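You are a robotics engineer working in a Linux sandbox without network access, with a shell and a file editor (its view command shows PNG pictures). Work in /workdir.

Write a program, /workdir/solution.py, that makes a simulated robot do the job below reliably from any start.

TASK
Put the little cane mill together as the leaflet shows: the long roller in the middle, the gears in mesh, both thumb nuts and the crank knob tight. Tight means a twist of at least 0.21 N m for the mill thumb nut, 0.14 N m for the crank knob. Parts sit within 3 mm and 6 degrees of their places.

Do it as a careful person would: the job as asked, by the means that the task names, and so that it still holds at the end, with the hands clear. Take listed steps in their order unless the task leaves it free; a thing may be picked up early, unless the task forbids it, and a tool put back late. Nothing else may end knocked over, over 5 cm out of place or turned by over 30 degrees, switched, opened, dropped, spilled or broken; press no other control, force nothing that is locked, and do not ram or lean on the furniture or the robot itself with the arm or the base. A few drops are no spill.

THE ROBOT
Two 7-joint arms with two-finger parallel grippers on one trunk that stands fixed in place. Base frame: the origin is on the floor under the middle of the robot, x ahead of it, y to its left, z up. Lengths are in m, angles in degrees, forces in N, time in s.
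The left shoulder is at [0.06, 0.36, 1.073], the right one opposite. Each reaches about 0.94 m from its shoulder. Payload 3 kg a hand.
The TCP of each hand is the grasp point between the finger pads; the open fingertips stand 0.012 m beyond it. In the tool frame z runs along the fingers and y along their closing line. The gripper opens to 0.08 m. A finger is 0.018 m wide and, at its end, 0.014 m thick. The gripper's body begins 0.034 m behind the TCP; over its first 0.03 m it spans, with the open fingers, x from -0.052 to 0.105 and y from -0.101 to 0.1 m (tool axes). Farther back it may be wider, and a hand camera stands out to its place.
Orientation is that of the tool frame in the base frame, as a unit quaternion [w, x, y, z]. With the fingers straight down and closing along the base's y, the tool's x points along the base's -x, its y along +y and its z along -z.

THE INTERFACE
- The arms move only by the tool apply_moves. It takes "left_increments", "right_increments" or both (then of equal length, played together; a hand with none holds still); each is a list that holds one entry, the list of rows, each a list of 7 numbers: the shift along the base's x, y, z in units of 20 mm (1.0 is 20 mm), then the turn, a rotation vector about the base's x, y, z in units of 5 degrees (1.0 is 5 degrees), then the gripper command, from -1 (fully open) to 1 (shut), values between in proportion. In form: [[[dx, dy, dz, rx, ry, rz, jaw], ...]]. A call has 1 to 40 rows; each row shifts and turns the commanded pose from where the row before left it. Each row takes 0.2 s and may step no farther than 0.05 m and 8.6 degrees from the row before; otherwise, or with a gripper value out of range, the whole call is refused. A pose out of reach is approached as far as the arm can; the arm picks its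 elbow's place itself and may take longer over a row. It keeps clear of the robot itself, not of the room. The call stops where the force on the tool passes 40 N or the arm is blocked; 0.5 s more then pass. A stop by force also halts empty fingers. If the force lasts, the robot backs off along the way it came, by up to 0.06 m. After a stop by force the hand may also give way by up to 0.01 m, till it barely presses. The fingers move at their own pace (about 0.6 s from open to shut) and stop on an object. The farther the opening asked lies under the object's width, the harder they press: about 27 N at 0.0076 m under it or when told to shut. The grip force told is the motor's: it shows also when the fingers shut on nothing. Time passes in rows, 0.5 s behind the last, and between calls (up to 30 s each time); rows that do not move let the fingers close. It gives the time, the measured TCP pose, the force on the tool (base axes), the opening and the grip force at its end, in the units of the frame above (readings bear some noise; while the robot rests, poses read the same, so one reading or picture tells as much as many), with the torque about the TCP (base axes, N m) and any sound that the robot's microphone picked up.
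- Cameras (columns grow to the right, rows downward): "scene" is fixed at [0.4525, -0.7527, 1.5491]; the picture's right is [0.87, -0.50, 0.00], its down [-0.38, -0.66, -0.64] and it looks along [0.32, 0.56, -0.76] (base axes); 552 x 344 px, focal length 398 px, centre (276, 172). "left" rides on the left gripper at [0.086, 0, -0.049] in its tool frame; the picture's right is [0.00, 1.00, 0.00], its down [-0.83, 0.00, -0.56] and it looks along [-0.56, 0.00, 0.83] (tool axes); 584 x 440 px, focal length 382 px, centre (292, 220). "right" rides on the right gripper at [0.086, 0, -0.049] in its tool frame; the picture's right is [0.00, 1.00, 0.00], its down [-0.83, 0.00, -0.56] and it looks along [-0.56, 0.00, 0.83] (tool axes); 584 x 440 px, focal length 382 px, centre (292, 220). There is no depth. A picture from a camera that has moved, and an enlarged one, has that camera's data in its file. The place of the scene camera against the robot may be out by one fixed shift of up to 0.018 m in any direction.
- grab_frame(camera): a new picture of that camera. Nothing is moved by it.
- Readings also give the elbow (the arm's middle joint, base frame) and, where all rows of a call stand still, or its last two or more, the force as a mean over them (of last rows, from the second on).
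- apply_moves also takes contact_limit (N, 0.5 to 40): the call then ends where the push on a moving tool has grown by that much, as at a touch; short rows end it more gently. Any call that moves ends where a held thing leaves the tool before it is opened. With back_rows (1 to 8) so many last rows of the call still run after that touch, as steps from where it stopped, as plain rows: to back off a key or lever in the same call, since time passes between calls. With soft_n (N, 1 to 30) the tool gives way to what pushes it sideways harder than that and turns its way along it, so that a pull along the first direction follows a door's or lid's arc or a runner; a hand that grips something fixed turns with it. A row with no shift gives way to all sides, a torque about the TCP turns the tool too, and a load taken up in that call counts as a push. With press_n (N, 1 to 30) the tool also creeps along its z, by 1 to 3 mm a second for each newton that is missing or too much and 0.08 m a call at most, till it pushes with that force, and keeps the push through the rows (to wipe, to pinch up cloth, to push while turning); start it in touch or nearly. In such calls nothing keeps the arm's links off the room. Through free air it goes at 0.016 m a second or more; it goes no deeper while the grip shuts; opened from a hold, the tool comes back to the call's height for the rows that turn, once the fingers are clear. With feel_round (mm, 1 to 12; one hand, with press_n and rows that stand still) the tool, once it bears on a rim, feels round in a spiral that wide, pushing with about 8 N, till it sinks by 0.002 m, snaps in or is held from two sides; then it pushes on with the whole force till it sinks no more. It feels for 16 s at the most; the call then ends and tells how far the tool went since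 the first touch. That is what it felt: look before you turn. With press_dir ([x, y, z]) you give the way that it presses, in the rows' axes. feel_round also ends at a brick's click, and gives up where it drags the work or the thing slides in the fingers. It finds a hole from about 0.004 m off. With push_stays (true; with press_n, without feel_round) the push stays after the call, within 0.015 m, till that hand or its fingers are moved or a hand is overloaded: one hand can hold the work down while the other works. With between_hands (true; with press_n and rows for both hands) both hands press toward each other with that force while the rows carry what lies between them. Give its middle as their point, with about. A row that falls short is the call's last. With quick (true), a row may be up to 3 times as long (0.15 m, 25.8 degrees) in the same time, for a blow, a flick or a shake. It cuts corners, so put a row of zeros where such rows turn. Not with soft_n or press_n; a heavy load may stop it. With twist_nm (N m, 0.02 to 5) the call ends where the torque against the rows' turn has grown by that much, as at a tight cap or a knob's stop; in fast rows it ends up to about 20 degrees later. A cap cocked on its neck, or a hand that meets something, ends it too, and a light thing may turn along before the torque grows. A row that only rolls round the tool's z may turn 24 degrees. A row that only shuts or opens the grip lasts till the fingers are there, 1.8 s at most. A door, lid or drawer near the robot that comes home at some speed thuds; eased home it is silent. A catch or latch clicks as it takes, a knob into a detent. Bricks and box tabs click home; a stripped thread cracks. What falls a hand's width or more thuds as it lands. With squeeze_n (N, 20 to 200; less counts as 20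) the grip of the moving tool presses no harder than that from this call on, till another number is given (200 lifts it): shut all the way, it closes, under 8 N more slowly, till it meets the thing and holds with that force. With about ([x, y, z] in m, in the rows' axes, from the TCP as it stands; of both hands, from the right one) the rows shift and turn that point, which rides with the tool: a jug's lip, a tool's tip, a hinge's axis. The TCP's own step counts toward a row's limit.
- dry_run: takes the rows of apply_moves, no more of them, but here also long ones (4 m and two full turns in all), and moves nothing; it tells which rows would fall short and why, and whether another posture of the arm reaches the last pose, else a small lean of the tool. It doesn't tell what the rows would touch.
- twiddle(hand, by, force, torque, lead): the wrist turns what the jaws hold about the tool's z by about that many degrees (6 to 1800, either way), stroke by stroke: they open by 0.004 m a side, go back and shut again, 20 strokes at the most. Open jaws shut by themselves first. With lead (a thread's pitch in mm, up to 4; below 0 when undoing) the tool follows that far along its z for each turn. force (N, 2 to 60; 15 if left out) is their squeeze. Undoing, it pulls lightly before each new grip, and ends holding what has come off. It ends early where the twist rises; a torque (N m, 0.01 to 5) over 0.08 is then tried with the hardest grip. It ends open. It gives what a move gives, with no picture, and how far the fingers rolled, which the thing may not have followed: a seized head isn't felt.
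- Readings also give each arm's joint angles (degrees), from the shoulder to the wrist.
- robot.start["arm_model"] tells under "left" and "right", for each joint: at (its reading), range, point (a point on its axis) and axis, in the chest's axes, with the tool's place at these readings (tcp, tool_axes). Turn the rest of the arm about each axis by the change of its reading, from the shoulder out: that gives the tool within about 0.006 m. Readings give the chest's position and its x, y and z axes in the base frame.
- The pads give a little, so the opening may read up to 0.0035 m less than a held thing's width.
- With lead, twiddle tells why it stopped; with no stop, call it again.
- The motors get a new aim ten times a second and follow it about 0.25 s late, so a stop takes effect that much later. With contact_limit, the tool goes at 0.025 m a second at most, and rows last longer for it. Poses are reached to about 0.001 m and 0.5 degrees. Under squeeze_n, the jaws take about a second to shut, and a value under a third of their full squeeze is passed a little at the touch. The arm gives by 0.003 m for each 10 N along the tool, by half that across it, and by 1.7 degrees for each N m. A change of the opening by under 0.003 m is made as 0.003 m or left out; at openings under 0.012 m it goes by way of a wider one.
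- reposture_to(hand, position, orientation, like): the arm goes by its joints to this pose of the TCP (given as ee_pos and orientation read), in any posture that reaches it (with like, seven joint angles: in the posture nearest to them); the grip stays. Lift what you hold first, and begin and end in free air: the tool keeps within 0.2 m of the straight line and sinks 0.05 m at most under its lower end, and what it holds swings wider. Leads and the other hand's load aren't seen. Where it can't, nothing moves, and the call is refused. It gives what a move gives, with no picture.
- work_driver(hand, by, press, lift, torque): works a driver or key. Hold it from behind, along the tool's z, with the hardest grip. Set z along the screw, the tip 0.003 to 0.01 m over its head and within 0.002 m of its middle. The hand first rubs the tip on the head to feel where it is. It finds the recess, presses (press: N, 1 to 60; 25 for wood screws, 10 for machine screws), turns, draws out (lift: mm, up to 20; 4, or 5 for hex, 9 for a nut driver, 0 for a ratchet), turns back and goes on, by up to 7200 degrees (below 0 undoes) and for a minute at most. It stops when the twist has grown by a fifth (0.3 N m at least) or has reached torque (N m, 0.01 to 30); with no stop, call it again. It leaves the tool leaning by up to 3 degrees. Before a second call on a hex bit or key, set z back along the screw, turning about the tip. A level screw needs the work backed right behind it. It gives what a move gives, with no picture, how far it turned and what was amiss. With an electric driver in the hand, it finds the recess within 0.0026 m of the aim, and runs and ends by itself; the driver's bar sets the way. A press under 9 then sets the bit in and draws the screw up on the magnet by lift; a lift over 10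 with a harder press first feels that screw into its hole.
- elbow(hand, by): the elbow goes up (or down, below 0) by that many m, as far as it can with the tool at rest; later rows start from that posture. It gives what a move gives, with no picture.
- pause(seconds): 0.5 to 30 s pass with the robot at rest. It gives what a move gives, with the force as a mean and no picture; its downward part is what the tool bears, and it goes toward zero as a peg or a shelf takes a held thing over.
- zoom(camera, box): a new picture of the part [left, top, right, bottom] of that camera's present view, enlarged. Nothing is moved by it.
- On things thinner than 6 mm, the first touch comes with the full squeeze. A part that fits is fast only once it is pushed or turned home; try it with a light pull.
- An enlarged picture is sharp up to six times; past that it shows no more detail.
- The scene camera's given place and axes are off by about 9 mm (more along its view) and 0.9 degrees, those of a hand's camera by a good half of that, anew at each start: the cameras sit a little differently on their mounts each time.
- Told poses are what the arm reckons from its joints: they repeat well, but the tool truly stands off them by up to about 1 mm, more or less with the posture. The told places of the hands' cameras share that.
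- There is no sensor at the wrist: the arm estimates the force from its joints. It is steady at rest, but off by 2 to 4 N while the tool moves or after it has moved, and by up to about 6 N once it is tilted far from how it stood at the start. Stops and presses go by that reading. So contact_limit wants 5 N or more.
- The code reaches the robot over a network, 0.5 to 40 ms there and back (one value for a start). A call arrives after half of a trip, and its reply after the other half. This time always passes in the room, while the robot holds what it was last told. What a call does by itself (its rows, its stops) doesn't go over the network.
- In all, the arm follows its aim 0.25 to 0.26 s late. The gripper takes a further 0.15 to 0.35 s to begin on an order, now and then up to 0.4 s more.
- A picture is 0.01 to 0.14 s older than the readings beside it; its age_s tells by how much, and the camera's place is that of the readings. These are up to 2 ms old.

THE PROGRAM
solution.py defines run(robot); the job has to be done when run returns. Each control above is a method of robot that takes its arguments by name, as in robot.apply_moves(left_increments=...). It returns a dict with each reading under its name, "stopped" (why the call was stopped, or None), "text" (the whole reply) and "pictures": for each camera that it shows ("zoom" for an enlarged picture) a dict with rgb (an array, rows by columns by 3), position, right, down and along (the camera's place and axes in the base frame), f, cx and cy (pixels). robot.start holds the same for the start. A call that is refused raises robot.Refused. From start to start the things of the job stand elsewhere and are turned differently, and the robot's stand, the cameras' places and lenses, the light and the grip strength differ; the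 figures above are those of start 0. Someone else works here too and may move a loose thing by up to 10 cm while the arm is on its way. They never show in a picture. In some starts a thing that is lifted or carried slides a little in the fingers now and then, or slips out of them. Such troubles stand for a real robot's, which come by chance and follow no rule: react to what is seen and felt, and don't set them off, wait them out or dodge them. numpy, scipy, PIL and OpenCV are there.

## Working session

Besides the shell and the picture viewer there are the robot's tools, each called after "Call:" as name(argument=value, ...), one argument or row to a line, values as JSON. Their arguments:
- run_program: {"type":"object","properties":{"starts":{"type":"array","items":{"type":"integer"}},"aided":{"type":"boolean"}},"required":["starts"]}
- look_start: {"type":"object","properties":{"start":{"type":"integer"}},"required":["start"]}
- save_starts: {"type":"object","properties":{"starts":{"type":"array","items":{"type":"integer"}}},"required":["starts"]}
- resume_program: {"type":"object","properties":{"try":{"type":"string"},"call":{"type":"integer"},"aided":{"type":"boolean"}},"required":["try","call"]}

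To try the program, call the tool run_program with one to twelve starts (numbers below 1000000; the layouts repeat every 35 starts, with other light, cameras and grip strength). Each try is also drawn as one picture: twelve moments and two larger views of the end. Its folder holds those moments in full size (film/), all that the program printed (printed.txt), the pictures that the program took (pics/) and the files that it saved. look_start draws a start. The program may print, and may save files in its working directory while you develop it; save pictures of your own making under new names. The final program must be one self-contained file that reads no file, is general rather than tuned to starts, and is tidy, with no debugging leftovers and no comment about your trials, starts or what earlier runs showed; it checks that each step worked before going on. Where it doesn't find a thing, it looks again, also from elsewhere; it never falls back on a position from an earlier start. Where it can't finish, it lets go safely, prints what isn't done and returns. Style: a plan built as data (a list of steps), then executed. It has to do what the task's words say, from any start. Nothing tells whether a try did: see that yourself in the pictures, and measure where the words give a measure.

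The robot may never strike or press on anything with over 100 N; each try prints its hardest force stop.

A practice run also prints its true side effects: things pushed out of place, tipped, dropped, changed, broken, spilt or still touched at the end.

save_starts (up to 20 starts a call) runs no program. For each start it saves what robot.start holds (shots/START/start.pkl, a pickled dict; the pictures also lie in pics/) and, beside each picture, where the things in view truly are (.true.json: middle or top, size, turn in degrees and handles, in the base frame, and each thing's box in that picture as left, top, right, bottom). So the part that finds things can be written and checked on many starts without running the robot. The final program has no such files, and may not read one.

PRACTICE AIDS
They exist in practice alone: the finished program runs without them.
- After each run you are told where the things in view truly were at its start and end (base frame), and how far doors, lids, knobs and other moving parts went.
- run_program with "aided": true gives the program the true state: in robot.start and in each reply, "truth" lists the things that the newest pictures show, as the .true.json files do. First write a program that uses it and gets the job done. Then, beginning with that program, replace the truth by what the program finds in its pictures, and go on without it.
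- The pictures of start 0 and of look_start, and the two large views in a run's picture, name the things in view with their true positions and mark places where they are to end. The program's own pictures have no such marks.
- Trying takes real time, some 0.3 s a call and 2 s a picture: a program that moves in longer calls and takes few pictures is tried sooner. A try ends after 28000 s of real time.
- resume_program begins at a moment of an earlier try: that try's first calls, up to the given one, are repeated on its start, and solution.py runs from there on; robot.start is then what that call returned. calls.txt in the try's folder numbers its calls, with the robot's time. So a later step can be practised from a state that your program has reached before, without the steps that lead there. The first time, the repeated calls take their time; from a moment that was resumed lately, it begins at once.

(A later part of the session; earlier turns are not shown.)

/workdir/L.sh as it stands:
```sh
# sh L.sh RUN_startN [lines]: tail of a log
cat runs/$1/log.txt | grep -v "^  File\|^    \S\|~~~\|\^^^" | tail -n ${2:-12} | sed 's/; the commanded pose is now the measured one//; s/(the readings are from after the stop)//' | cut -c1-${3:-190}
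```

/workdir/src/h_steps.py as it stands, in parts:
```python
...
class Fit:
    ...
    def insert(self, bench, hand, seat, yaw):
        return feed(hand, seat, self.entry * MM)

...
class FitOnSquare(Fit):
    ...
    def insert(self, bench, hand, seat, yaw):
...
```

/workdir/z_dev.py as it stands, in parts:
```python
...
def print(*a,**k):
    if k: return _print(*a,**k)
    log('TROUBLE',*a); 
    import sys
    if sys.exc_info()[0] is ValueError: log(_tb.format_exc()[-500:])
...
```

```bash
cd /workdir && sh L.sh 037_start5 140 200
```

```text
 580    0.0 STEP 16 tighten the thumb nut at -100 mm real 0
 585  875.1    fit locate thumb nut 0.97 d [-0.7 -0.4  0.1] [-0.  0.  0.] [618.5 -207.7 856.9 y10.6 l0.0]
 589  946.3    ! twiddle {'hand': 'right', 'by': 900.0, 'lead': 1.25, 'force': 4, 'torque': 0.07}  fingers rolled: 552.0 | strokes: 9
 595  951.5    fit locate thumb nut 0.99 d [-0.8 -0.3 -0.5] [ 0. -0. -0.] [618.3 -207.6 855.1 y10.6 l0.0]
 599 1017.5    ! twiddle {'hand': 'right', 'by': 900.0, 'lead': 1.25, 'force': 4, 'torque': 0.07}  fingers rolled: 900.0 | strokes: 8
 605 1026.1    fit locate thumb nut 0.95 d [-0.6  0.5 -2. ] [-0. -0. -0.] [618.4 -206.8 851.8 y10.6 l0.0]
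 609 1094.6    ! twiddle {'hand': 'right', 'by': 661.6150285964169, 'lead': 1.25, 'force': 4, 'torque': 0.07} the twist at the wrist rose to the torque asked for fingers rolled: 396.0 | strokes: 10 | 
 615 1099.4    fit locate thumb nut 0.90 d [-0.8  0.1  0.3] [-0.  0. -0.] [618.3 -207.3 850.8 y10.6 l0.0]
 621 1110.3    stroke 78..42 [617.8 -207.1 864.3 y42 t0] T -0.01 ()
 628 1122.8    stroke 78..42 [617.6 -207.7 864.9 y43 t1] T 0.02 ()
 634 1131.5    stroke 78..42 [619.0 -207.2 865.0 y42 t0] T 0.28 ()
 640 1140.6    stroke 78..42 [618.1 -207.2 864.9 y42 t0] T -0.01 ()
 646 1150.9    stroke 78..42 [618.2 -207.1 864.8 y42 t0] T 0.03 ()
 651 1159.5    stroke 78..42 [618.0 -207.2 864.7 y42 t0] T -0.02 ()
 656 1168.6    stroke 78..42 [617.9 -207.4 864.7 y42 t0] T -0.04 ()
 663 1178.5    stroke 78..42 [618.5 -206.9 865.0 y42 t0] T 0.02 ()
 669 1188.0    stroke 78..42 [618.1 -207.1 864.8 y43 t0] T 0.03 ()
 675 1198.0    stroke 78..42 [618.2 -207.1 864.9 y44 t0] T 0.36 ()
 680 1206.7    stroke 78..42 [618.1 -207.2 865.0 y42 t0] T 0.08 ()
 685 1213.2    stroke 78..42 [618.1 -207.3 865.1 y64 t0] T 0.36 ()
 690 1219.4    stroke 78..42 [618.1 -207.2 865.0 y63 t0] T 0.36 ()
 695 1224.9    stroke 78..42 [618.2 -207.1 864.8 y72 t0] T 0.36 ()
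 700 1230.2 STEP 17 fit the thumb nut at +100 mm, 128 mm up real 298
 703 1238.7    fit refit base 0.66 d [-1.  -0.1  0.8] [-0.1 -0.4 -0.8] [673.0 -123.1 728.8 y55.5 l0.4]
 704 1238.7    fit sight_closely base 0.93 d [-0.6  0.2 -0. ] [-0.  0. -0.] [671.9 -123.2 729.3 y55.5 l0.0]
 709 1245.4    fit take thumb nut 0.99 d [-0.7 -0.7 -0.3] [-0. -0. -0.] [663.4 -438.7 733.6 y-0.6 l0.0]
 714 1250.8    grip w 29.2 F 22 [663.3 -438.6 748.4 y-1 t0]
 719 1257.7    fit gauge thumb nut 0.95 d [ 0.1 -0.2 -0.1] [ 0.3 -0.2  0. ] [728.4 -41.1 877.3 y25.8 l0.4]
 719 1257.7    fit gauge thumb nut 0.95 d [ 0.1 -0.2 -0.1] [ 0.3 -0.2  0. ] [728.4 -41.1 877.3 y25.8 l0.4]
 719 1257.7    in hand [-0.2 -0.2  0.8] w 29.2
 721 1262.6    lower short 0.0 dxy [ 0.3 -0.1] dF [0.  1.4 0.6] [728.5 -40.8 872.2 y25 t1]
 724 1265.3    fit check thumb nut 1.00 d [ 0.1  0.1 -0.6] [ 0.   0.2 -0. ] [728.6 -40.7 856.8 y25.7 l0.2]
 724 1265.3 STEP 18 tighten the thumb nut at +100 mm real 316
 729 1269.4    fit locate thumb nut 0.99 d [ 0.2  0.4 -0.5] [ 0.  0. -0.] [728.9 -40.9 857.0 y25.7 l0.0]
 733 1347.2    ! twiddle {'hand': 'right', 'by': 900.0, 'lead': 1.25, 'force': 4, 'torque': 0.07}  fingers rolled: 520.0 | strokes: 11
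 739 1351.6    fit locate thumb nut 1.00 d [ 0.1  0.6 -1. ] [ 0.  0. -0.] [728.7 -40.7 855.4 y25.7 l0.0]
 743 1414.8    ! twiddle {'hand': 'right', 'by': 900.0, 'lead': 1.25, 'force': 4, 'torque': 0.07}  fingers rolled: 700.0 | strokes: 9
 748 1422.1    fit locate thumb nut 0.96 d [-0.   0.3 -2.1] [-0.  0. -0.] [728.7 -41.0 852.8 y25.7 l0.0]
 752 1489.4    ! twiddle {'hand': 'right', 'by': 900.0, 'lead': 1.25, 'force': 4, 'torque': 0.07}  fingers rolled: 401.0 | strokes: 10
 758 1494.2    fit locate thumb nut 0.94 d [-0.1  0.5 -0.8] [ 0.  0. -0.] [728.6 -40.9 851.4 y25.7 l0.0]
 762 1569.7    ! twiddle {'hand': 'right', 'by': 549.2014711619449, 'lead': 1.25, 'force': 4, 'torque': 0.07} the twist at the wrist rose to the torque asked for fingers rolled: 508.0 | strokes: 11 | 
 768 1575.3    fit locate thumb nut 0.90 d [ 0.   0.5 -1.3] [-0.  0. -0.] [728.7 -40.9 849.6 y25.7 l0.0]
 775 1586.7    stroke 88..52 [728.8 -42.0 864.5 y53 t0] T 0.11 ()
 782 1593.3    stroke 88..52 [728.8 -40.7 864.2 y82 t0] T 0.36 ()
 787 1603.2    stroke 88..52 [728.6 -40.5 864.9 y53 t0] T -0.01 ()
 794 1610.5    stroke 88..52 [728.8 -40.9 865.6 y80 t0] T 0.36 ()
 800 1618.1    stroke 88..52 [728.6 -40.5 865.1 y74 t0] T 0.36 ()
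 805 1623.8    stroke 88..52 [728.7 -40.6 865.0 y77 t0] T 0.36 ()
 810 1633.0    stroke 88..52 [728.2 -40.6 864.9 y53 t0] T -0.04 ()
 817 1645.0    stroke 88..52 [728.9 -40.8 865.1 y52 t0] T -0.10 ()
 824 1652.8    stroke 88..52 [728.5 -40.7 864.4 y79 t0] T 0.36 ()
 829 1658.8 STEP 19 fit the gear at -42 mm, 128 mm up real 626
 835 1674.1    fit refit base 0.60 d [-1.1  0.3  0.1] [ 0.  -0.2  0.1] [672.8 -123.4 729.2 y56.5 l0.2]
 836 1674.1    turned short roller 0.90 [649.6 -159.3 751.4 y-47.0 l0.0] was [649.3 -158.9 752.0 y-48.5 l0.0]
 840 1680.2    fit take gear 1.00 d [-0.3  0.3  0.2] [-0.   0.   0.1] [649.8 234.8 733.5 y-90.1 l0.0]
 845 1686.1    grip w 46.8 F 22 [649.5 235.0 750.7 y-15 t10]
 850 1692.9    fit gauge gear 0.99 d [ 0.4 -0.1  0.2] [-0.2 -0.1 -0.1] [650.1 -159.6 885.4 y-136.7 l0.4]
 850 1692.9    fit gauge gear 0.99 d [ 0.4 -0.1  0.2] [-0.2 -0.1 -0.1] [650.1 -159.6 885.4 y-136.7 l0.4]
 850 1692.9    in hand [-0.2 -0.2  3.1] w 46.8
 854 1698.1    lower short 5.2 dxy [0.2 0.7] dF [-0.6 -2.1 -0.7] [649.7 -157.8 879.2 y-61 t11]
 856 1703.2    lower short 0.6 dxy [0.4 1.5] dF [ 0.5 -0.4  1.2] [649.9 -157.0 874.6 y-93 t11]
 859 1706.2    fit check gear 1.00 d [-0.3 -1.5  0.8] [-0.  -0.   0.1] [649.7 -157.8 857.9 y-168.5 l0.0]
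 859 1706.2 STEP 20 fit the gear at +42 mm, 128 mm up real 655
 864 1711.9    fit refit base 0.56 d [1.  0.5 0.1] [-0.  -0.1 -0.1] [672.8 -122.6 729.1 y56.4 l0.1]
 865 1711.9    turned short roller 0.95 [694.7 -89.1 751.2 y-48.3 l0.0] was [695.8 -87.8 752.2 y-48.3 l0.0]
 870 1718.7    fit take gear 1.00 d [-0.2  1.   0. ] [-0.  0.  0.] [650.3 149.8 733.6 y-90.1 l0.0]
 875 1724.5    grip w 46.8 F 22 [650.3 150.0 751.1 y-15 t10]
 880 1730.7    fit gauge gear 0.99 d [-0.  -0.   0.4] [-0.  -0.  -0.1] [693.9 -89.0 885.5 y-138.4 l0.1]
 880 1730.7    fit gauge gear 0.99 d [-0.  -0.   0.4] [-0.  -0.  -0.1] [693.9 -89.0 885.5 y-138.4 l0.1]
 880 1730.7    in hand [ 0.6 -0.3  3.1] w 46.8
 884 1736.0    lower short 5.8 dxy [ 0.2 -0.1] dF [0.1 2.2 0.4] [695.1 -89.0 880.1 y-63 t10]
 886 1741.2    lower short 0.5 dxy [ 0.7 -0.1] dF [-2.2 -0.3  0.8] [695.6 -89.0 874.8 y-93 t10]
 889 1743.8    fit check gear 0.96 d [-0.7  0.3  0.6] [-0.  0.  0.] [695.4 -89.3 857.8 y-168.5 l0.0]
 889 1743.8 STEP 21 fit the gear at +0 mm, 128 mm up real 681
 893 1747.5    fit refit base 0.72 d [-1.8 -0.7 -0.9] [ 0.1 -0.1 -0.2] [672.1 -124.4 728.3 y56.2 l0.1]
 894 1747.5    turned long roller 0.97 [672.2 -125.0 751.1 y-33.2 l0.0] was [672.2 -124.7 751.3 y-33.6 l0.0]
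 899 1755.3    fit take gear 1.00 d [ 1.1  0.7 -0.2] [-0.  0. -0.] [650.1 65.3 733.5 y-0.1 l0.0]
 904 1761.1    grip w 46.8 F 22 [650.3 65.4 750.9 y15 t10]
 909 1769.1    fit gauge gear 0.98 d [ 0.2 -0.1  0.4] [-0.  -0.   0.1] [672.0 -125.4 909.7 y-123.1 l0.3]
 909 1769.1    fit gauge gear 0.98 d [ 0.2 -0.1  0.4] [-0.  -0.   0.1] [672.0 -125.4 909.7 y-123.1 l0.3]
 909 1769.1    in hand [ 0.5 -0.2  3. ] w 46.8
 913 1775.0    lower short 17.6 dxy [ 0.  -0.6] dF [ 0.5 -0.6  0.4] [672.4 -125.5 890.9 y-108 t10]
 916 1778.8    lower short 13.4 dxy [ 1.2 -0.3] dF [-0.9  1.1  1.6] [673.6 -125.2 886.7 y-109 t10]
 919 1783.1    lower short 13.0 dxy [ 0.9 -0.6] dF [ 1.6 -2.2 -0.2] [673.3 -125.5 886.3 y-101 t10]
 922 1787.5    lower short 14.7 dxy [ 0.8 -1.1] dF [ 0.7 -0.4  2. ] [673.2 -126.0 888.0 y-115 t10]
 925 1792.1    lower short 14.7 dxy [ 0.4 -0.9] dF [-0.8 -0.2  1.3] [672.8 -125.8 888.0 y-94 t10]
 925 1792.1 TROUBLE fit the gear at +0 mm, 128 mm up: the gear does not go down its square
 928 1795.8    set down left from [672.8 -126.0 947.5 y-94 t10] to [649.5 149.5 734.9 y-15.4 l2.0] [648.9 149.7 751.8 y0 t12] 0.0
 932 1805.1    lower short -1.7 dxy [ 0.3 -0.5] dF [-0.9  0.7  1.5] [649.2 149.2 750.1 y0 t12]
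 946 1830.8    found gear [817.0 372.9 763.4 y-159.7 l85.3] real 746
 947 1830.8    ! dry_run {}  every row is in reach
 952 1841.8    fit settle_freely gear 0.09 d [-1.  -0.6  0.6] [ 9.4 -2.8 -2.4] [818.7 373.1 764.7 y-125.4 l94.6]
 952 1841.8    fit settle_freely gear 0.10 d [-0.1 -0.3 -0.9] [1.1 0.2 0.7] [818.4 373.7 765.5 y-122.2 l95.7]
 952 1841.8 TROUBLE fit the gear at +0 mm, 128 mm up: the gear is no longer where it was
 967 1861.2    found gear [977.6 142.7 765.5 y160.2 l94.0] real 767
 967 1861.2 TROUBLE fit the gear at +0 mm, 128 mm up: the gear lies where no hand can set it right
 975 1873.3 TROUBLE fit the gear at +0 mm, 128 mm up: the gear lies where no hand can set it right
 981 1881.7 TROUBLE fit the gear at +0 mm, 128 mm up: the gear lies where no hand can set it right
 986 1888.9 TROUBLE fit the gear at +0 mm, 128 mm up: the gear lies where no hand can set it right
 990 1895.1 TROUBLE fit the gear at +0 mm, 128 mm up: the gear lies where no hand can set it right
 990 1895.1 FAILED
 990 1895.1 END real 793
```

View /workdir/runs/037_start5/film.png

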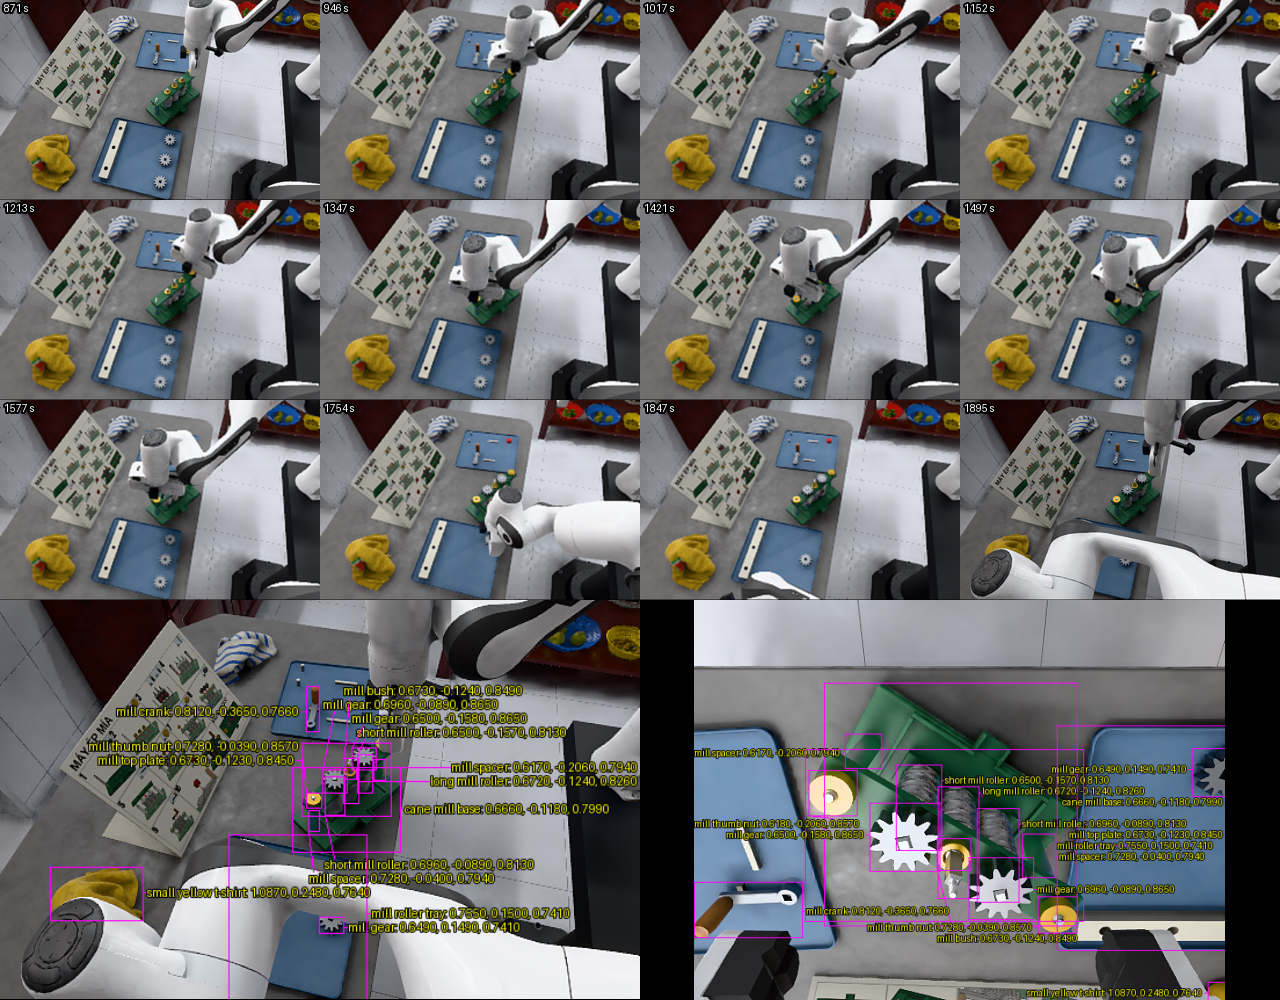

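```bash
cd /workdir && ls runs/037_start5/pics | tail -50 | grep -v json | tr '\n' ' '; ls runs/037_start5 | tr '\n' ' '; sed -n 910,930p runs/037_start5/calls.txt | cut -c1-260; cat mont.py
```

```text
760_right.png 761_zoom.png 766_zoom.png 776_zoom.png 781_zoom.png 786_zoom.png 797_zoom.png 807_zoom.png 817_zoom.png 828_zoom.png 890_right.png 897_left.png 898_zoom.png 902_zoom.png 912_zoom.png 921_zoom.png 926_left.png 927_zoom.png 932_zoom.png 942_zoom.png 951_zoom.png 955_left.png 956_zoom.png 962_zoom.png 972_zoom.png calls.txt film film.png fits.pkl log.txt o0585_1.jpg o0595_2.jpg o0605_3.jpg o0615_4.jpg o0703_5.jpg o0704_6.jpg o0709_7.jpg o0719_8.jpg o0719_9.jpg o0724_10.jpg o0729_11.jpg o0739_12.jpg o0748_13.jpg o0758_14.jpg o0768_15.jpg o0835_16.jpg o0836_17.jpg o0840_18.jpg o0850_19.jpg o0850_20.jpg o0859_21.jpg o0864_22.jpg o0865_23.jpg o0870_24.jpg o0880_25.jpg o0880_26.jpg o0889_27.jpg o0893_28.jpg o0894_29.jpg o0899_30.jpg o0909_31.jpg o0909_32.jpg o0946_33.jpg o0952_34.jpg o0952_35.jpg o0967_36.jpg pics printed.txt s16.pkl s17.pkl s18.pkl s19.pkl s20.pkl s21.pkl s25.pkl solution.py start.pkl 910 1770.2 s apply_moves
911 1770.9 s apply_moves
912 1771.7 s apply_moves
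913 1775.0 s apply_moves
914 1775.9 s apply_moves
915 1777.3 s apply_moves
916 1778.8 s apply_moves
917 1780.3 s apply_moves
918 1781.7 s apply_moves
919 1783.1 s apply_moves
920 1785.1 s apply_moves
921 1786.2 s apply_moves
922 1787.5 s apply_moves
923 1789.6 s apply_moves
924 1790.8 s apply_moves
925 1792.1 s apply_moves
926 1794.0 s apply_moves
927 1794.7 s apply_moves
928 1795.8 s apply_moves
929 1800.9 s apply_moves
930 1801.6 s apply_moves
import sys
from PIL import Image
def mont(fs,out,n=2,scale=1):
    ims=[Image.open(f).convert('RGB') for f in fs]
    W=max(m.size[0] for m in ims);H=max(m.size[1] for m in ims)
    o=Image.new('RGB',(W*n,H*((len(ims)+n-1)//n)))
    for i,m in enumerate(ims): o.paste(m,((i%n)*W,(i//n)*H))
    if scale!=1:o=o.resize((int(o.size[0]*scale),int(o.size[1]*scale)),Image.LANCZOS)
    o.save(out)
if __name__=='__main__': mont(sys.argv[3:],'/workdir/tmp/m.png',int(sys.argv[1]),float(sys.argv[2]))
```

```bash
cd /workdir && R=runs/037_start5; python3 mont.py 3 0.9 $R/o0889_27.jpg $R/o0893_28.jpg $R/o0894_29.jpg $R/o0909_31.jpg $R/o0946_33.jpg $R/o0967_36.jpg
```

```text
(no output)
```

View /workdir/tmp/m.png

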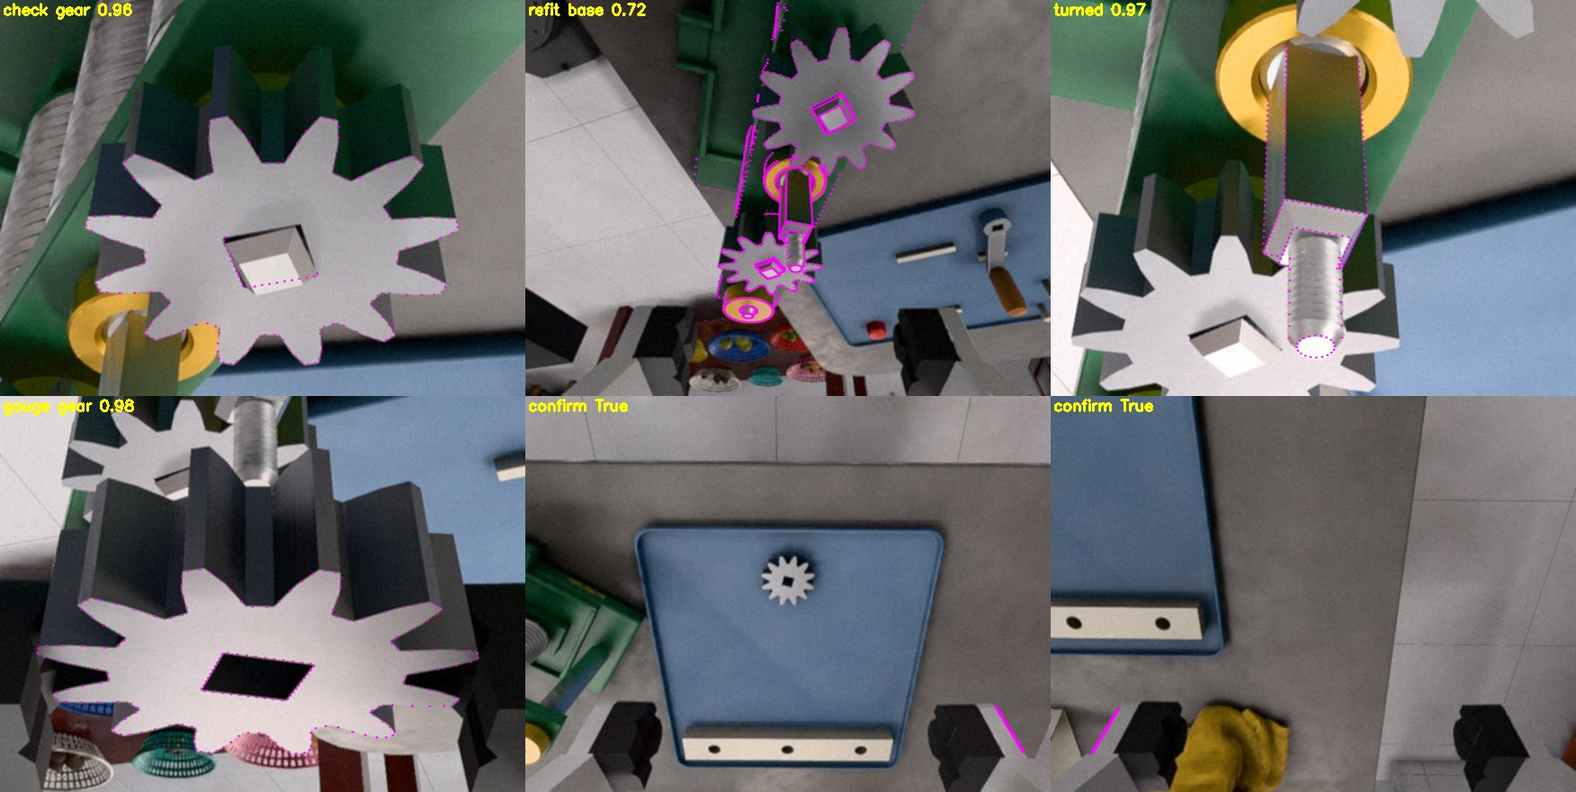

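```bash
cd /workdir && for f in runs/*/log.txt; do n=$(grep -c "STEP 21" $f); if [ "$n" != 0 ]; then echo $f; sed -n '/STEP 21/,/STEP 22/p' $f | grep "lower\|TROUBLE" | head -4 | cut -c1-130; fi; done; cat > tmp/mesh.py <<'E'
import sys; sys.path.insert(0,'/workdir')
import numpy as np, cv2
flank = [(16.3, -2.95), (21.0, -2.2), (24.2, -1.1), (24.2, 1.1), (21.0, 2.2), (16.3, 2.95)]
def R(a): a=np.radians(a); return np.array([[np.cos(a),-np.sin(a)],[np.sin(a),np.cos(a)]])
P=np.array([R(30*k)@p for k in range(12) for p in flank])
def hit(a,dx,dy):
    A=(P@R(a).T+[dx,dy]).astype(np.float32); B=(P@R(15).T+[42,0]).astype(np.float32)
    return any(cv2.pointPolygonTest(B,tuple(map(float,p)),False)>0 for p in A) or any(cv2.pointPolygonTest(A,tuple(map(float,p)),False)>0 for p in B)
for dx in (-1,-.5,0,.5,1,1.4):
    ok=[a for a in np.arange(-8,8,.1) if not hit(a,dx,0)]
    print(dx, ok and (round(ok[0],1),round(ok[-1],1)))
E
python3 tmp/mesh.py
```

```text
runs/027_start3/log.txt
 673 1165.0    lower short 17.5 dxy [ 0.1 -0.1] dF [-1.2  0.3  0.9] [677.5 -39.7 890.2 y-21 t1]
 675 1168.6    lower short 0.2 dxy [ 0.  -0.3] dF [-0.4  0.3  0.9] [677.4 -39.9 872.9 y-20 t0]
runs/037_start5/log.txt
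 913 1775.0    lower short 17.6 dxy [ 0.  -0.6] dF [ 0.5 -0.6  0.4] [672.4 -125.5 890.9 y-108 t10]
 916 1778.8    lower short 13.4 dxy [ 1.2 -0.3] dF [-0.9  1.1  1.6] [673.6 -125.2 886.7 y-109 t10]
 919 1783.1    lower short 13.0 dxy [ 0.9 -0.6] dF [ 1.6 -2.2 -0.2] [673.3 -125.5 886.3 y-101 t10]
 922 1787.5    lower short 14.7 dxy [ 0.8 -1.1] dF [ 0.7 -0.4  2. ] [673.2 -126.0 888.0 y-115 t10]
-1 (np.float64(-3.1), np.float64(3.1))
-0.5 (np.float64(-2.6), np.float64(2.6))
0 (np.float64(-2.0), np.float64(2.0))
0.5 (np.float64(-1.3), np.float64(1.3))
1 (np.float64(-0.3), np.float64(0.3))
1.4 []
```

```bash
cd /workdir && for r in 032 033 034 035; do echo == $r; wc -l runs/${r}_start5/log.txt; done; sed -n 1,60p runs/033_start5/log.txt | cut -c1-200; sed -n '/def then/,$p' runs/033_start5/solution.py | head -50
```

```text
== 032
72 runs/032_start5/log.txt
== 033
9 runs/033_start5/log.txt
== 034
47 runs/034_start5/log.txt
== 035
33 runs/035_start5/log.txt
 580    0.0 END real 0
 581    0.0 ['stopped', 'text', 'taken', 'truth', 'pictures']
 581    0.0 [{'name': 'cane mill base', 'centre': [0.666, -0.118, 0.799], 'size': [0.24, 0.127, 0.138], 'yaw': -124.0, 'tilt': 0, 'foot_top_z': [0.73, 0.868]}, {'name': 'short mill roller', 'centre': 
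 581    0.0 ['cane mill base', 'short mill roller', 'mill gear', 'mill bush', 'mill bush', 'long mill roller', 'mill gear', 'mill bush', 'short mill roller', 'mill gear', 'mill spacer', 'mill spacer',
 582    0.0 ['stopped', 'text', 'taken', 'truth', 'pictures']
 582    0.0 [{'name': 'cane mill base', 'centre': [0.666, -0.118, 0.799], 'size': [0.24, 0.127, 0.138], 'yaw': -124.0, 'tilt': 0, 'foot_top_z': [0.73, 0.868]}, {'name': 'short mill roller', 'centre': 
 582    0.0 ['cane mill base', 'short mill roller', 'mill gear', 'mill bush', 'mill bush', 'long mill roller', 'mill gear', 'mill bush', 'short mill roller', 'mill gear', 'mill spacer', 'mill spacer',
 583  871.9    ! pause {'seconds': 0.5}  
 583  871.9 [-0.009, -0.093, 0.996, -0.002] [0.14, 0.14, -0.15] [5.3, 17.6, 10.3, 119.7, -4.4, 44.1, 7.7] 16
def then(b):
    h=b.hands['right']; R=b.robot
    for cam in ('right','scene'):
        r=R.grab_frame(camera=cam); log([k for k in r.keys() if not k.startswith(('left','right'))]); log(str(r.get('truth'))[:500]); log([t['name'] for t in r['truth']] if isinstance(r.get('truth'),list) else type(r.get('truth')))
    r=R.pause(seconds=0.5); log(r['right_orientation'],r['right_ft_torque'],r['right_joint angles'], len(r.get('truth',[])))
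def run(robot): dev_run(robot,('031_start5',16),16,globals().get('then'))
```

```bash
cd /workdir && sed -n '/def then/,$p' runs/034_start5/solution.py | head -50; cut -c1-170 runs/034_start5/log.txt; sed -n '/def then/,$p' runs/035_start5/solution.py | head -40; cut -c1-170 runs/035_start5/log.txt
```

```text
def then(b):
    h=b.hands['right']; st=PLAN[16]; R=b.robot
    spot,floor=st.locate(b,h); pts=floor+np.array([[.02,.02,-.01],[-.02,-.02,-.01]])
    def nut():
        px=h.camera_at(h.pose).project(floor-.007*UP); r=R.zoom(camera='right',box=[int(px[0]-70),int(px[1]-60),int(px[0]+70),int(px[1]+45)])
        T=[t for t in r['truth'] if 'nut' in t['name']]; B=[t['yaw'] for t in r['truth'] if 'plate' in t['name']]
        return [(t['yaw'],t['centre']) for t in T],B
    up=0.004*UP
    h.home_in(frame(spot+up,h.aim[:3,:3]),pace=0.008); log(nut())
    def tw(**k):
        r=R.twiddle(hand='right',**k); h.take_note(r); h.aim=h.pose; log('      ',pt(h.pose),nut()); return r
    for _ in range(4):
        if tw(by=1800,lead=1.25,force=4,torque=0.07)['stopped']: break
    h.rise(0.02)
    a,e=st.free_yaws(b,h,floor); log(a,e); h.roll_to(a); h.jaws(st.opening)
    def stroke(z,sq,ang,spin,tq=None):
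        h.roll_to(a); h.home_in(frame(floor+z*MM*UP,tool_axes(a)),pace=.005); h.jaws(0,sq); t0=h.torque[2]
        s=h.roll_to(a-ang,spin=spin,**({'twist_nm':tq} if tq else {})); t1=h.torque[2]; y=a-h.swing_and_yaw(h.pose)[1]; h.jaws(st.opening,sq); t2=h.torque[2]
        log('z',z,'sq',sq,'ang',ang,'spin',spin,'tq',tq,'STOP' if s else '','went %.1f'%y,'%.2f %.2f %.2f'%(t0,t1,t2),nut())
    for tq in (.1,.1,.1,.15,.15,.15,.2,.2,.2,.25,.25,.25,.3,.3,.3,.4,.4,.4,.5,.5): stroke(4,200,4,.5,tq)
    for _ in range(2): stroke(4,200,30,2)
    for tq in (.2,.2,.25,.25,.3,.3,.3,.4,.4,.4,.5,.5): stroke(0,200,4,.5,tq)
    for _ in range(2): stroke(0,200,30,2)
    for _ in range(2): stroke(0,200,44,22)
def run(robot): dev_run(robot,('031_start5',16),16,globals().get('then'))
 580    0.0 END real 0
 585  873.6    fit locate thumb nut 1.00 d [-0.9 -0.1  0.4] [-0.  0.  0.] [618.2 -207.4 857.1 y10.6 l0.0]
 589  876.9 ([(-76.0, [0.618, -0.206, 0.864])], [56.0])
 590  939.6    ! twiddle {'hand': 'right', 'by': 1800, 'lead': 1.25, 'force': 4, 'torque': 0.07}  fingers rolled: 851.0 | strokes: 8
 591  939.6        [618.3 -207.2 874.4 y-119 t0] ([(165.0, [0.618, -0.206, 0.862])], [56.0])
 592 1002.4    ! twiddle {'hand': 'right', 'by': 1800, 'lead': 1.25, 'force': 4, 'torque': 0.07}  fingers rolled: 541.0 | strokes: 8
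 593 1002.4        [618.9 -206.8 873.0 y-119 t0] ([(-34.0, [0.618, -0.206, 0.86])], [56.0])
 594 1078.3    ! twiddle {'hand': 'right', 'by': 1800, 'lead': 1.25, 'force': 4, 'torque': 0.07}  fingers rolled: 678.0 | strokes: 10
 595 1078.3        [618.6 -207.1 871.2 y-17 t0] ([(3.0, [0.618, -0.206, 0.857])], [56.0])
 596 1092.2    ! twiddle {'hand': 'right', 'by': 1800, 'lead': 1.25, 'force': 4, 'torque': 0.07} the twist at the wrist rose to the torque asked for fingers rolled: 70.0 
 597 1092.2        [618.5 -207.0 870.9 y-90 t0] ([(-73.0, [0.618, -0.206, 0.857]), (-86.0, [0.664, -0.437, 0.741])], [56.0])
 598 1093.4 125.28640884103676 -14.71359115896324
 608 1103.8 z 4 sq 200 ang 4 spin 0.5 tq 0.1 STOP went 1.2 -0.19 -0.09 -0.07 ([(-73.0, [0.618, -0.206, 0.857])], [56.0])
 614 1108.7 z 4 sq 200 ang 4 spin 0.5 tq 0.1 STOP went 0.8 -0.22 -0.10 -0.08 ([(-73.0, [0.618, -0.206, 0.857])], [56.0])
 622 1115.9 z 4 sq 200 ang 4 spin 0.5 tq 0.1 STOP went 2.9 -0.19 -0.08 -0.06 ([(-73.0, [0.618, -0.206, 0.857])], [56.0])
 628 1121.9 z 4 sq 200 ang 4 spin 0.5 tq 0.15  went 3.6 -0.08 -0.04 -0.09 ([(-74.0, [0.618, -0.206, 0.857])], [56.0])
 635 1128.6 z 4 sq 200 ang 4 spin 0.5 tq 0.15 STOP went 3.3 -0.14 -0.05 0.00 ([(-74.0, [0.618, -0.206, 0.857])], [56.0])
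 643 1135.5 z 4 sq 200 ang 4 spin 0.5 tq 0.15 STOP went 2.1 -0.20 -0.12 -0.07 ([(-73.0, [0.618, -0.206, 0.857])], [56.0])
 651 1143.0 z 4 sq 200 ang 4 spin 0.5 tq 0.2 STOP went 2.5 -0.22 0.05 0.01 ([(-73.0, [0.618, -0.206, 0.857])], [56.0])
 659 1149.8 z 4 sq 200 ang 4 spin 0.5 tq 0.2 STOP went 1.7 -0.16 0.07 0.07 ([(-73.0, [0.618, -0.206, 0.857])], [56.0])
 666 1156.7 z 4 sq 200 ang 4 spin 0.5 tq 0.2  went 3.8 -0.07 -0.06 -0.15 ([(-75.0, [0.618, -0.206, 0.857])], [56.0])
 673 1163.8 z 4 sq 200 ang 4 spin 0.5 tq 0.25  went 3.6 -0.15 -0.14 -0.17 ([(-74.0, [0.618, -0.206, 0.857])], [56.0])
 680 1170.5 z 4 sq 200 ang 4 spin 0.5 tq 0.25  went 4.0 0.01 -0.16 -0.17 ([(-75.0, [0.618, -0.206, 0.857])], [56.0])
 687 1177.7 z 4 sq 200 ang 4 spin 0.5 tq 0.25  went 3.6 -0.22 -0.10 -0.09 ([(-75.0, [0.618, -0.206, 0.857])], [56.0])
 694 1184.6 z 4 sq 200 ang 4 spin 0.5 tq 0.3  went 4.0 -0.09 0.01 -0.04 ([(-75.0, [0.618, -0.206, 0.857])], [56.0])
 701 1191.5 z 4 sq 200 ang 4 spin 0.5 tq 0.3  went 4.1 -0.25 -0.10 -0.17 ([(-75.0, [0.618, -0.206, 0.857])], [56.0])
 708 1198.9 z 4 sq 200 ang 4 spin 0.5 tq 0.3  went 4.0 -0.13 -0.07 -0.13 ([(-75.0, [0.618, -0.206, 0.857])], [56.0])
 714 1205.3 z 4 sq 200 ang 4 spin 0.5 tq 0.4  went 3.6 0.03 0.01 0.03 ([(-75.0, [0.618, -0.206, 0.857])], [56.0])
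 721 1211.8 z 4 sq 200 ang 4 spin 0.5 tq 0.4  went 3.9 -0.17 0.08 0.04 ([(-75.0, [0.618, -0.206, 0.857])], [56.0])
 728 1218.4 z 4 sq 200 ang 4 spin 0.5 tq 0.4  went 3.9 0.06 0.03 -0.02 ([(-75.0, [0.618, -0.206, 0.857])], [56.0])
 734 1224.4 z 4 sq 200 ang 4 spin 0.5 tq 0.5  went 3.7 -0.06 -0.01 -0.03 ([(-75.0, [0.618, -0.206, 0.857])], [56.0])
 741 1231.1 z 4 sq 200 ang 4 spin 0.5 tq 0.5  went 3.9 -0.03 -0.01 -0.04 ([(-75.0, [0.618, -0.206, 0.857])], [56.0])
 748 1239.2 z 4 sq 200 ang 30 spin 2 tq None  went 29.7 0.13 0.20 -0.16 ([(-98.0, [0.618, -0.206, 0.857])], [56.0])
 755 1247.4 z 4 sq 200 ang 30 spin 2 tq None  went 29.6 0.08 0.05 -0.14 ([(-98.0, [0.618, -0.206, 0.857])], [56.0])
 760 1252.5                                                 ~~~^^
  File "solution.py", line 1953, in nut
    px=h.camera_at(h.pose).project(floor-.007*UP); r=R.zoom(camera='right',box=[int(px[0]-70),int(px[1]-60),int(px[0]+70),int(px[1]+45)])
                                                     ~~~~~~^^^^^^^^^^^^^^^^^^^^^^^^^^^^^^^^^^^^^^^^^^^^^^^^^^^^^^^^^^^^^^^^^^^^^^^^^^^^^^
  File "solution.py", line 1851, in g
    r=f(**k); _N[0]+=1; _N[2]=r.get('t',_N[2]) or _N[2]
           ~~~~~~~~~~~~^^
Refused: 444 is not a number from 0 to 440

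def then(b):
    h=b.hands['right']; st=PLAN[16]; R=b.robot
    spot,floor=st.locate(b,h)
    def nut():
        px=h.camera_at(h.pose).project(floor-.007*UP); r=R.zoom(camera='right',box=[int(px[0]-70),int(px[1]-60),int(px[0]+70),min(440,int(px[1]+45))])
        return [t['yaw'] for t in r['truth'] if 'nut' in t['name'] and t['centre'][2]>.8]
    up=0.004*UP
    h.home_in(frame(spot+up,h.aim[:3,:3]),pace=0.008); log(nut())
    def tw(**k):
        r=R.twiddle(hand='right',**k); h.take_note(r); h.aim=h.pose; log('      ',pt(h.pose),nut()); return r
    tw(by=1000,lead=1.25,torque=0.21);tw(by=900,lead=1.25,torque=0.21)
    for _ in range(4):
        if tw(by=1800,lead=1.25,force=4,torque=0.07)['stopped']: break
    h.rise(0.02)
    a,e=st.free_yaws(b,h,floor); a-=20; h.roll_to(a); h.jaws(st.opening)
    def stroke(z,sq,ang,spin,steps=1):
        h.roll_to(a); h.home_in(frame(floor+z*MM*UP,tool_axes(a)),pace=.005); h.jaws(0,sq); t0=h.torque[2]; S=[];W=[]
        for k in range(1,steps+1): h.roll_to(a-ang*k/steps,spin=spin); S.append(h.torque[2]); W.append(h.width*1e3)
        h.jaws(st.opening,sq); t2=h.torque[2]
        log('z',z,'ang',ang,'spin',spin,'t0 %.2f held %.2f'%(t0,S[-1]-t2),nut(),*([np.round((np.array(S)-t2)*100).astype(int),np.round(W,1)] if steps>1 else []))
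    for ang in (6,6,8,8,10,10,12,12,14,14,16,16,20,20): stroke(0,200,ang,2)
    for _ in range(2): stroke(0,200,48,2,16)
    for _ in range(2): stroke(0,200,44,22)
    for z in (4,4,-1.5,-1.5): stroke(z,200,30,2)
    np.set_printoptions(linewidth=300)
def run(robot): dev_run(robot,('031_start5',16),16,globals().get('then'))
 580    0.0 END real 0
 585  873.7    fit locate thumb nut 1.00 d [-0.9 -0.1  0.5] [-0.  0.  0.] [618.2 -207.4 857.2 y10.6 l0.0]
 587  875.4 [-76.0]
 588  939.4    ! twiddle {'hand': 'right', 'by': 1000, 'lead': 1.25, 'torque': 0.21}  fingers rolled: 1000.0 | strokes: 7
 589  939.4        [618.7 -206.1 873.5 y-89 t1] [15.0]
 590  999.5    ! twiddle {'hand': 'right', 'by': 900, 'lead': 1.25, 'torque': 0.21}  fingers rolled: 900.0 | strokes: 6
 591  999.5        [618.7 -207.0 871.2 y-90 t1] [-164.0]
 592 1034.7    ! twiddle {'hand': 'right', 'by': 1800, 'lead': 1.25, 'force': 4, 'torque': 0.07} the twist at the wrist rose to the torque asked for fingers rolled: 257.0
 593 1034.7        [618.6 -206.9 870.9 y2 t1] [-73.0]
 602 1044.9 z 0 ang 6 spin 2 t0 -0.12 held 0.09 [-79.0]
 609 1050.6 z 0 ang 6 spin 2 t0 -0.05 held -0.10 [-85.0]
 616 1056.8 z 0 ang 8 spin 2 t0 0.06 held 0.22 [-93.0]
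 623 1063.0 z 0 ang 8 spin 2 t0 -0.17 held 0.23 [-96.0]
 629 1068.6 z 0 ang 10 spin 2 t0 -0.14 held 0.25 [-98.0]
 636 1074.7 z 0 ang 10 spin 2 t0 -0.15 held 0.38 [-98.0]
 643 1081.5 z 0 ang 12 spin 2 t0 0.03 held 0.28 [-99.0]
 650 1087.8 z 0 ang 12 spin 2 t0 -0.14 held 0.32 [-100.0]
 657 1094.8 z 0 ang 14 spin 2 t0 -0.03 held 0.25 [-100.0]
 664 1101.6 z 0 ang 14 spin 2 t0 -0.11 held 0.16 [-100.0]
 671 1108.3 z 0 ang 16 spin 2 t0 -0.14 held 0.26 [-101.0]
 678 1115.3 z 0 ang 16 spin 2 t0 -0.09 held 0.14 [-101.0]
 685 1122.5 z 0 ang 20 spin 2 t0 -0.20 held 0.25 [-101.0]
 692 1129.9 z 0 ang 20 spin 2 t0 -0.05 held 0.24 [-102.0]
 714 1149.0 z 0 ang 48 spin 2 t0 -0.23 held 0.27 [-103.0] [ -3 -13 -16  -4  14   6  -1  -7 -10 -12 -15 -22 -18 -16   2  27] [29.2 29.2 28.8 28.8 28.8 28.8 29.2 29.2 29.6 
 28.8 28.8]
 736 1168.3 z 0 ang 48 spin 2 t0 -0.02 held 0.31 [-104.0] [12 10 10 -5  8 31  2  6 12 12 11 -3 12 -7 20 31] [29.2 29.2 28.8 28.8 28.8 28.8 29.2 29.2 29.2 29.6 29.2 29.2 2
 28.8 28.8]
 743 1174.1 z 0 ang 44 spin 22 t0 -0.17 held 0.08 [-104.0]
 750 1180.1 z 0 ang 44 spin 22 t0 0.07 held -0.10 [-104.0]
 758 1189.4 z 4 ang 30 spin 2 t0 -0.16 held 0.26 [-105.0]
 764 1197.0 z 4 ang 30 spin 2 t0 -0.17 held 0.10 [-105.0]
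 772 1206.9 z -1.5 ang 30 spin 2 t0 -0.06 held 0.11 [-105.0]
 779 1215.4 z -1.5 ang 30 spin 2 t0 -0.16 held 0.35 [-105.0]
```

```bash
cd /workdir && sed -n '/def then/,$p' runs/032_start5/solution.py | head -30; cut -c1-250 runs/032_start5/log.txt | head -40; grep -il crack runs/*/log.txt; grep -h "twiddle" runs/02*/log.txt runs/031*/log.txt | cut -c1-260 | head -30
```

```text
def then(b):
    h=b.hands['right']; st=PLAN[16]; R=b.robot
    spot,floor=st.locate(b,h)
    def T(tag): log('  ',tag,pt(h.pose),np.round(h.torque,2),np.round(h.force,1))
    y=h.swing_and_yaw(h.aim)[1]; T('start')
    for d in (-10,-2,-2,-10,2,2,10,-.5,-.5,-1,-2):
        y+=d; h.roll_to(y,spin=1.5); T('roll %s'%d)
    h.jaws(0.02); T('jaws'); h.jaws(st.opening); T('jaws')
    h.take_note(R.pause(seconds=1)); T('pause')
    up=0.004*UP
    h.home_in(frame(spot+up,h.aim[:3,:3]),pace=0.008); log(nut_truth(b,h,spot))
    def tw(**k):
        r=R.twiddle(hand='right',**k); h.take_note(r); h.aim=h.pose; T('tw'); log('      ',nut_truth(b,h,spot),'w',h.width); return r
    tw(by=30,lead=1.25,torque=0.24)
    for _ in range(4):
        if tw(by=1800,lead=1.25,torque=0.21)['stopped']: break
    for tq in (0.21,0.25,0.3,0.4,0.6):
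        tw(by=60,lead=1.25,torque=tq)
    y=h.swing_and_yaw(h.aim)[1]
    for rep in range(2):
        h.jaws(st.opening); h.roll_to(y+25); h.roll_to(y+20,spin=1.5); T('pre'); h.jaws(0); T('shut')
        for k in range(1,9):
            h.roll_to(y+20-[0,.5,1,1.5,2,3,5,8,12][k],spin=1); T('step')
        h.jaws(st.opening); T('opened'); log('      ',nut_truth(b,h,spot))
def run(robot): dev_run(robot,('031_start5',16),16,globals().get('then'))
 580    0.0 END real 419
 584  873.0    fit locate thumb nut 1.00 d [-1.   0.5  0.5] [-0.  0.  0.] [618.0 -206.9 857.2 y10.6 l0.0]
 584  873.0    start [619.1 -207.0 901.7 y11 t0] [ 0.13 -0.17 -0.25] [-1.   0.1  1.4]
 585  875.3    roll -10 [619.2 -207.3 901.5 y1 t0] [ 0.09  0.   -0.12] [ 0.   0.3 -0.7]
 586  876.3    roll -2 [619.2 -207.3 901.5 y-1 t0] [ 0.23 -0.07 -0.18] [-1.  -0.1 -1.4]
 587  877.2    roll -2 [619.3 -207.3 901.6 y-3 t0] [ 0.19 -0.18  0.19] [-0.3  0.1 -0.9]
 588  879.1    roll -10 [619.3 -207.2 901.6 y-13 t0] [ 0.22 -0.02 -0.03] [-0.1 -1.  -0.7]
 589  880.0    roll 2 [619.3 -207.0 901.7 y-11 t0] [0.2  0.15 0.06] [ 0.6 -0.6 -0.9]
 590  880.9    roll 2 [619.3 -207.0 901.7 y-9 t0] [ 0.24 -0.09 -0.01] [ 0.1 -0.8 -0.8]
 591  882.8    roll 10 [619.4 -206.9 901.9 y1 t0] [ 0.17  0.1  -0.13] [ 0.1 -0.9 -0.7]
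 592  883.6    roll -0.5 [619.4 -207.0 901.9 y0 t0] [ 0.2   0.07 -0.11] [ 0.8 -1.4 -0.8]
 593  884.3    roll -0.5 [619.4 -207.0 901.9 y-0 t0] [ 0.17 -0.09 -0.05] [ 0.2 -0.7 -0.7]
 594  885.0    roll -1 [619.4 -207.0 901.9 y-1 t0] [0.13 0.02 0.  ] [ 0.1 -0.4 -0.7]
 595  885.9    roll -2 [619.5 -207.1 902.0 y-3 t0] [ 0.02 -0.09 -0.02] [ 0.9 -0.8  0.3]
 596  887.0    jaws [619.5 -207.1 902.0 y-3 t0] [ 0.01 -0.11 -0.02] [ 0.7 -0.6  0.4]
 597  888.5    jaws [619.5 -207.1 902.0 y-3 t0] [ 0.02 -0.12 -0.01] [ 0.8 -0.8  0.2]
 598  890.1    ! pause {'seconds': 1}  
 598  890.1    pause [619.5 -207.1 902.0 y-3 t0] [ 0.01 -0.11 -0.02] [ 0.8 -0.7  0.2]
 602  892.8 None
 603  898.3    ! twiddle {'hand': 'right', 'by': 30, 'lead': 1.25, 'torque': 0.24}  fingers rolled: 30.0 | strokes: 1
 603  898.3    tw [618.9 -207.0 875.9 y-34 t0] [0.21 0.21 0.02] [ 0.2  0.4 -1.5]
 604  898.3        None w 0.0448
 605  960.9    ! twiddle {'hand': 'right', 'by': 1800, 'lead': 1.25, 'torque': 0.21}  fingers rolled: 990.0 | strokes: 7
 605  960.9    tw [618.7 -206.9 873.9 y-124 t1] [ 0.22 -0.33  0.03] [-1.2 -1.1 -2.2]
 606  960.9        None w 0.0444
 607 1021.1    ! twiddle {'hand': 'right', 'by': 1800, 'lead': 1.25, 'torque': 0.21}  fingers rolled: 900.0 | strokes: 6
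 607 1021.1    tw [619.0 -206.7 872.8 y-124 t2] [ 0.1  -0.18 -0.13] [ 0.3 -0.4 -0.8]
 608 1021.1        None w 0.0444
 609 1054.6    ! twiddle {'hand': 'right', 'by': 1800, 'lead': 1.25, 'torque': 0.21} the twist at the wrist rose to the torque asked for fingers rolled: 235.0 | strokes: 4 | stopped: the twist at the wrist rose to the torque asked for
 609 1054.6    tw [618.8 -206.7 872.2 y35 t1] [ 0.21 -0.16 -0.04] [-1.4 -1.3 -0.5]
 610 1054.6        None w 0.0444
 611 1066.3    ! twiddle {'hand': 'right', 'by': 60, 'lead': 1.25, 'torque': 0.21} the twist at the wrist rose to the torque asked for fingers rolled: 1.0 | strokes: 2 | stopped: the twist at the wrist rose to the torque asked for
 611 1066.3    tw [618.8 -206.7 872.2 y34 t1] [ 0.07  0.08 -0.02] [-0.5 -0.9 -0.1]
 612 1066.3        None w 0.0444
 613 1081.8    ! twiddle {'hand': 'right', 'by': 60, 'lead': 1.25, 'torque': 0.25}  fingers rolled: 60.0 | strokes: 3
 613 1081.8    tw [618.8 -206.7 872.2 y-27 t1] [ 0.11  0.02 -0.17] [-0.1 -0.7 -1. ]
 614 1081.8        None w 0.0444
 615 1089.3    ! twiddle {'hand': 'right', 'by': 60, 'lead': 1.25, 'torque': 0.3}  fingers rolled: 60.0 | strokes: 1
 615 1089.3    tw [618.5 -207.5 872.2 y-87 t1] [-0.04  0.05 -0.03] [ 0.4  0.2 -1.3]
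 616 1089.3        None w 0.0444
 501  709.0    ! twiddle {'hand': 'right', 'by': 1500, 'lead': 1.25, 'torque': 0.273}  fingers rolled: 1000.0 | strokes: 7
 511  785.6    ! twiddle {'hand': 'right', 'by': 1500, 'lead': 1.25, 'torque': 0.273}  fingers rolled: 1000.0 | strokes: 7
 521  833.6    ! twiddle {'hand': 'right', 'by': 1500, 'lead': 1.25, 'torque': 0.273} the twist at the wrist rose to the torque asked for fingers rolled: 180.0 | strokes: 5 | stopped: the twist at the wrist rose to the torque asked for
 564  942.3    ! twiddle {'hand': 'right', 'by': 1500, 'lead': 1.25, 'torque': 0.273}  fingers rolled: 1010.0 | strokes: 7
 574 1020.1    ! twiddle {'hand': 'right', 'by': 1500, 'lead': 1.25, 'torque': 0.273}  fingers rolled: 1010.0 | strokes: 7
 582 1056.7    ! twiddle {'hand': 'right', 'by': 1500, 'lead': 1.25, 'torque': 0.273} the twist at the wrist rose to the torque asked for fingers rolled: 204.0 | strokes: 4 | stopped: the twist at the wrist rose to the torque asked for
 745 1320.3    ! twiddle {'hand': 'right', 'by': 1500, 'lead': 1.0, 'torque': 0.18200000000000002}  fingers rolled: 1160.0 | strokes: 7
 755 1401.1    ! twiddle {'hand': 'right', 'by': 1500, 'lead': 1.0, 'torque': 0.18200000000000002}  fingers rolled: 1160.0 | strokes: 7
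 763 1482.3    ! twiddle {'hand': 'right', 'by': 1500, 'lead': 1.0, 'torque': 0.18200000000000002}  fingers rolled: 1160.0 | strokes: 7
 773 1568.2    ! twiddle {'hand': 'right', 'by': 1500, 'lead': 1.0, 'torque': 0.18200000000000002}  fingers rolled: 1160.0 | strokes: 7
 783 1652.3    ! twiddle {'hand': 'right', 'by': 1500, 'lead': 1.0, 'torque': 0.18200000000000002}  fingers rolled: 1160.0 | strokes: 7
 793 1736.7    ! twiddle {'hand': 'right', 'by': 1500, 'lead': 1.0, 'torque': 0.18200000000000002}  fingers rolled: 1160.0 | strokes: 7
```

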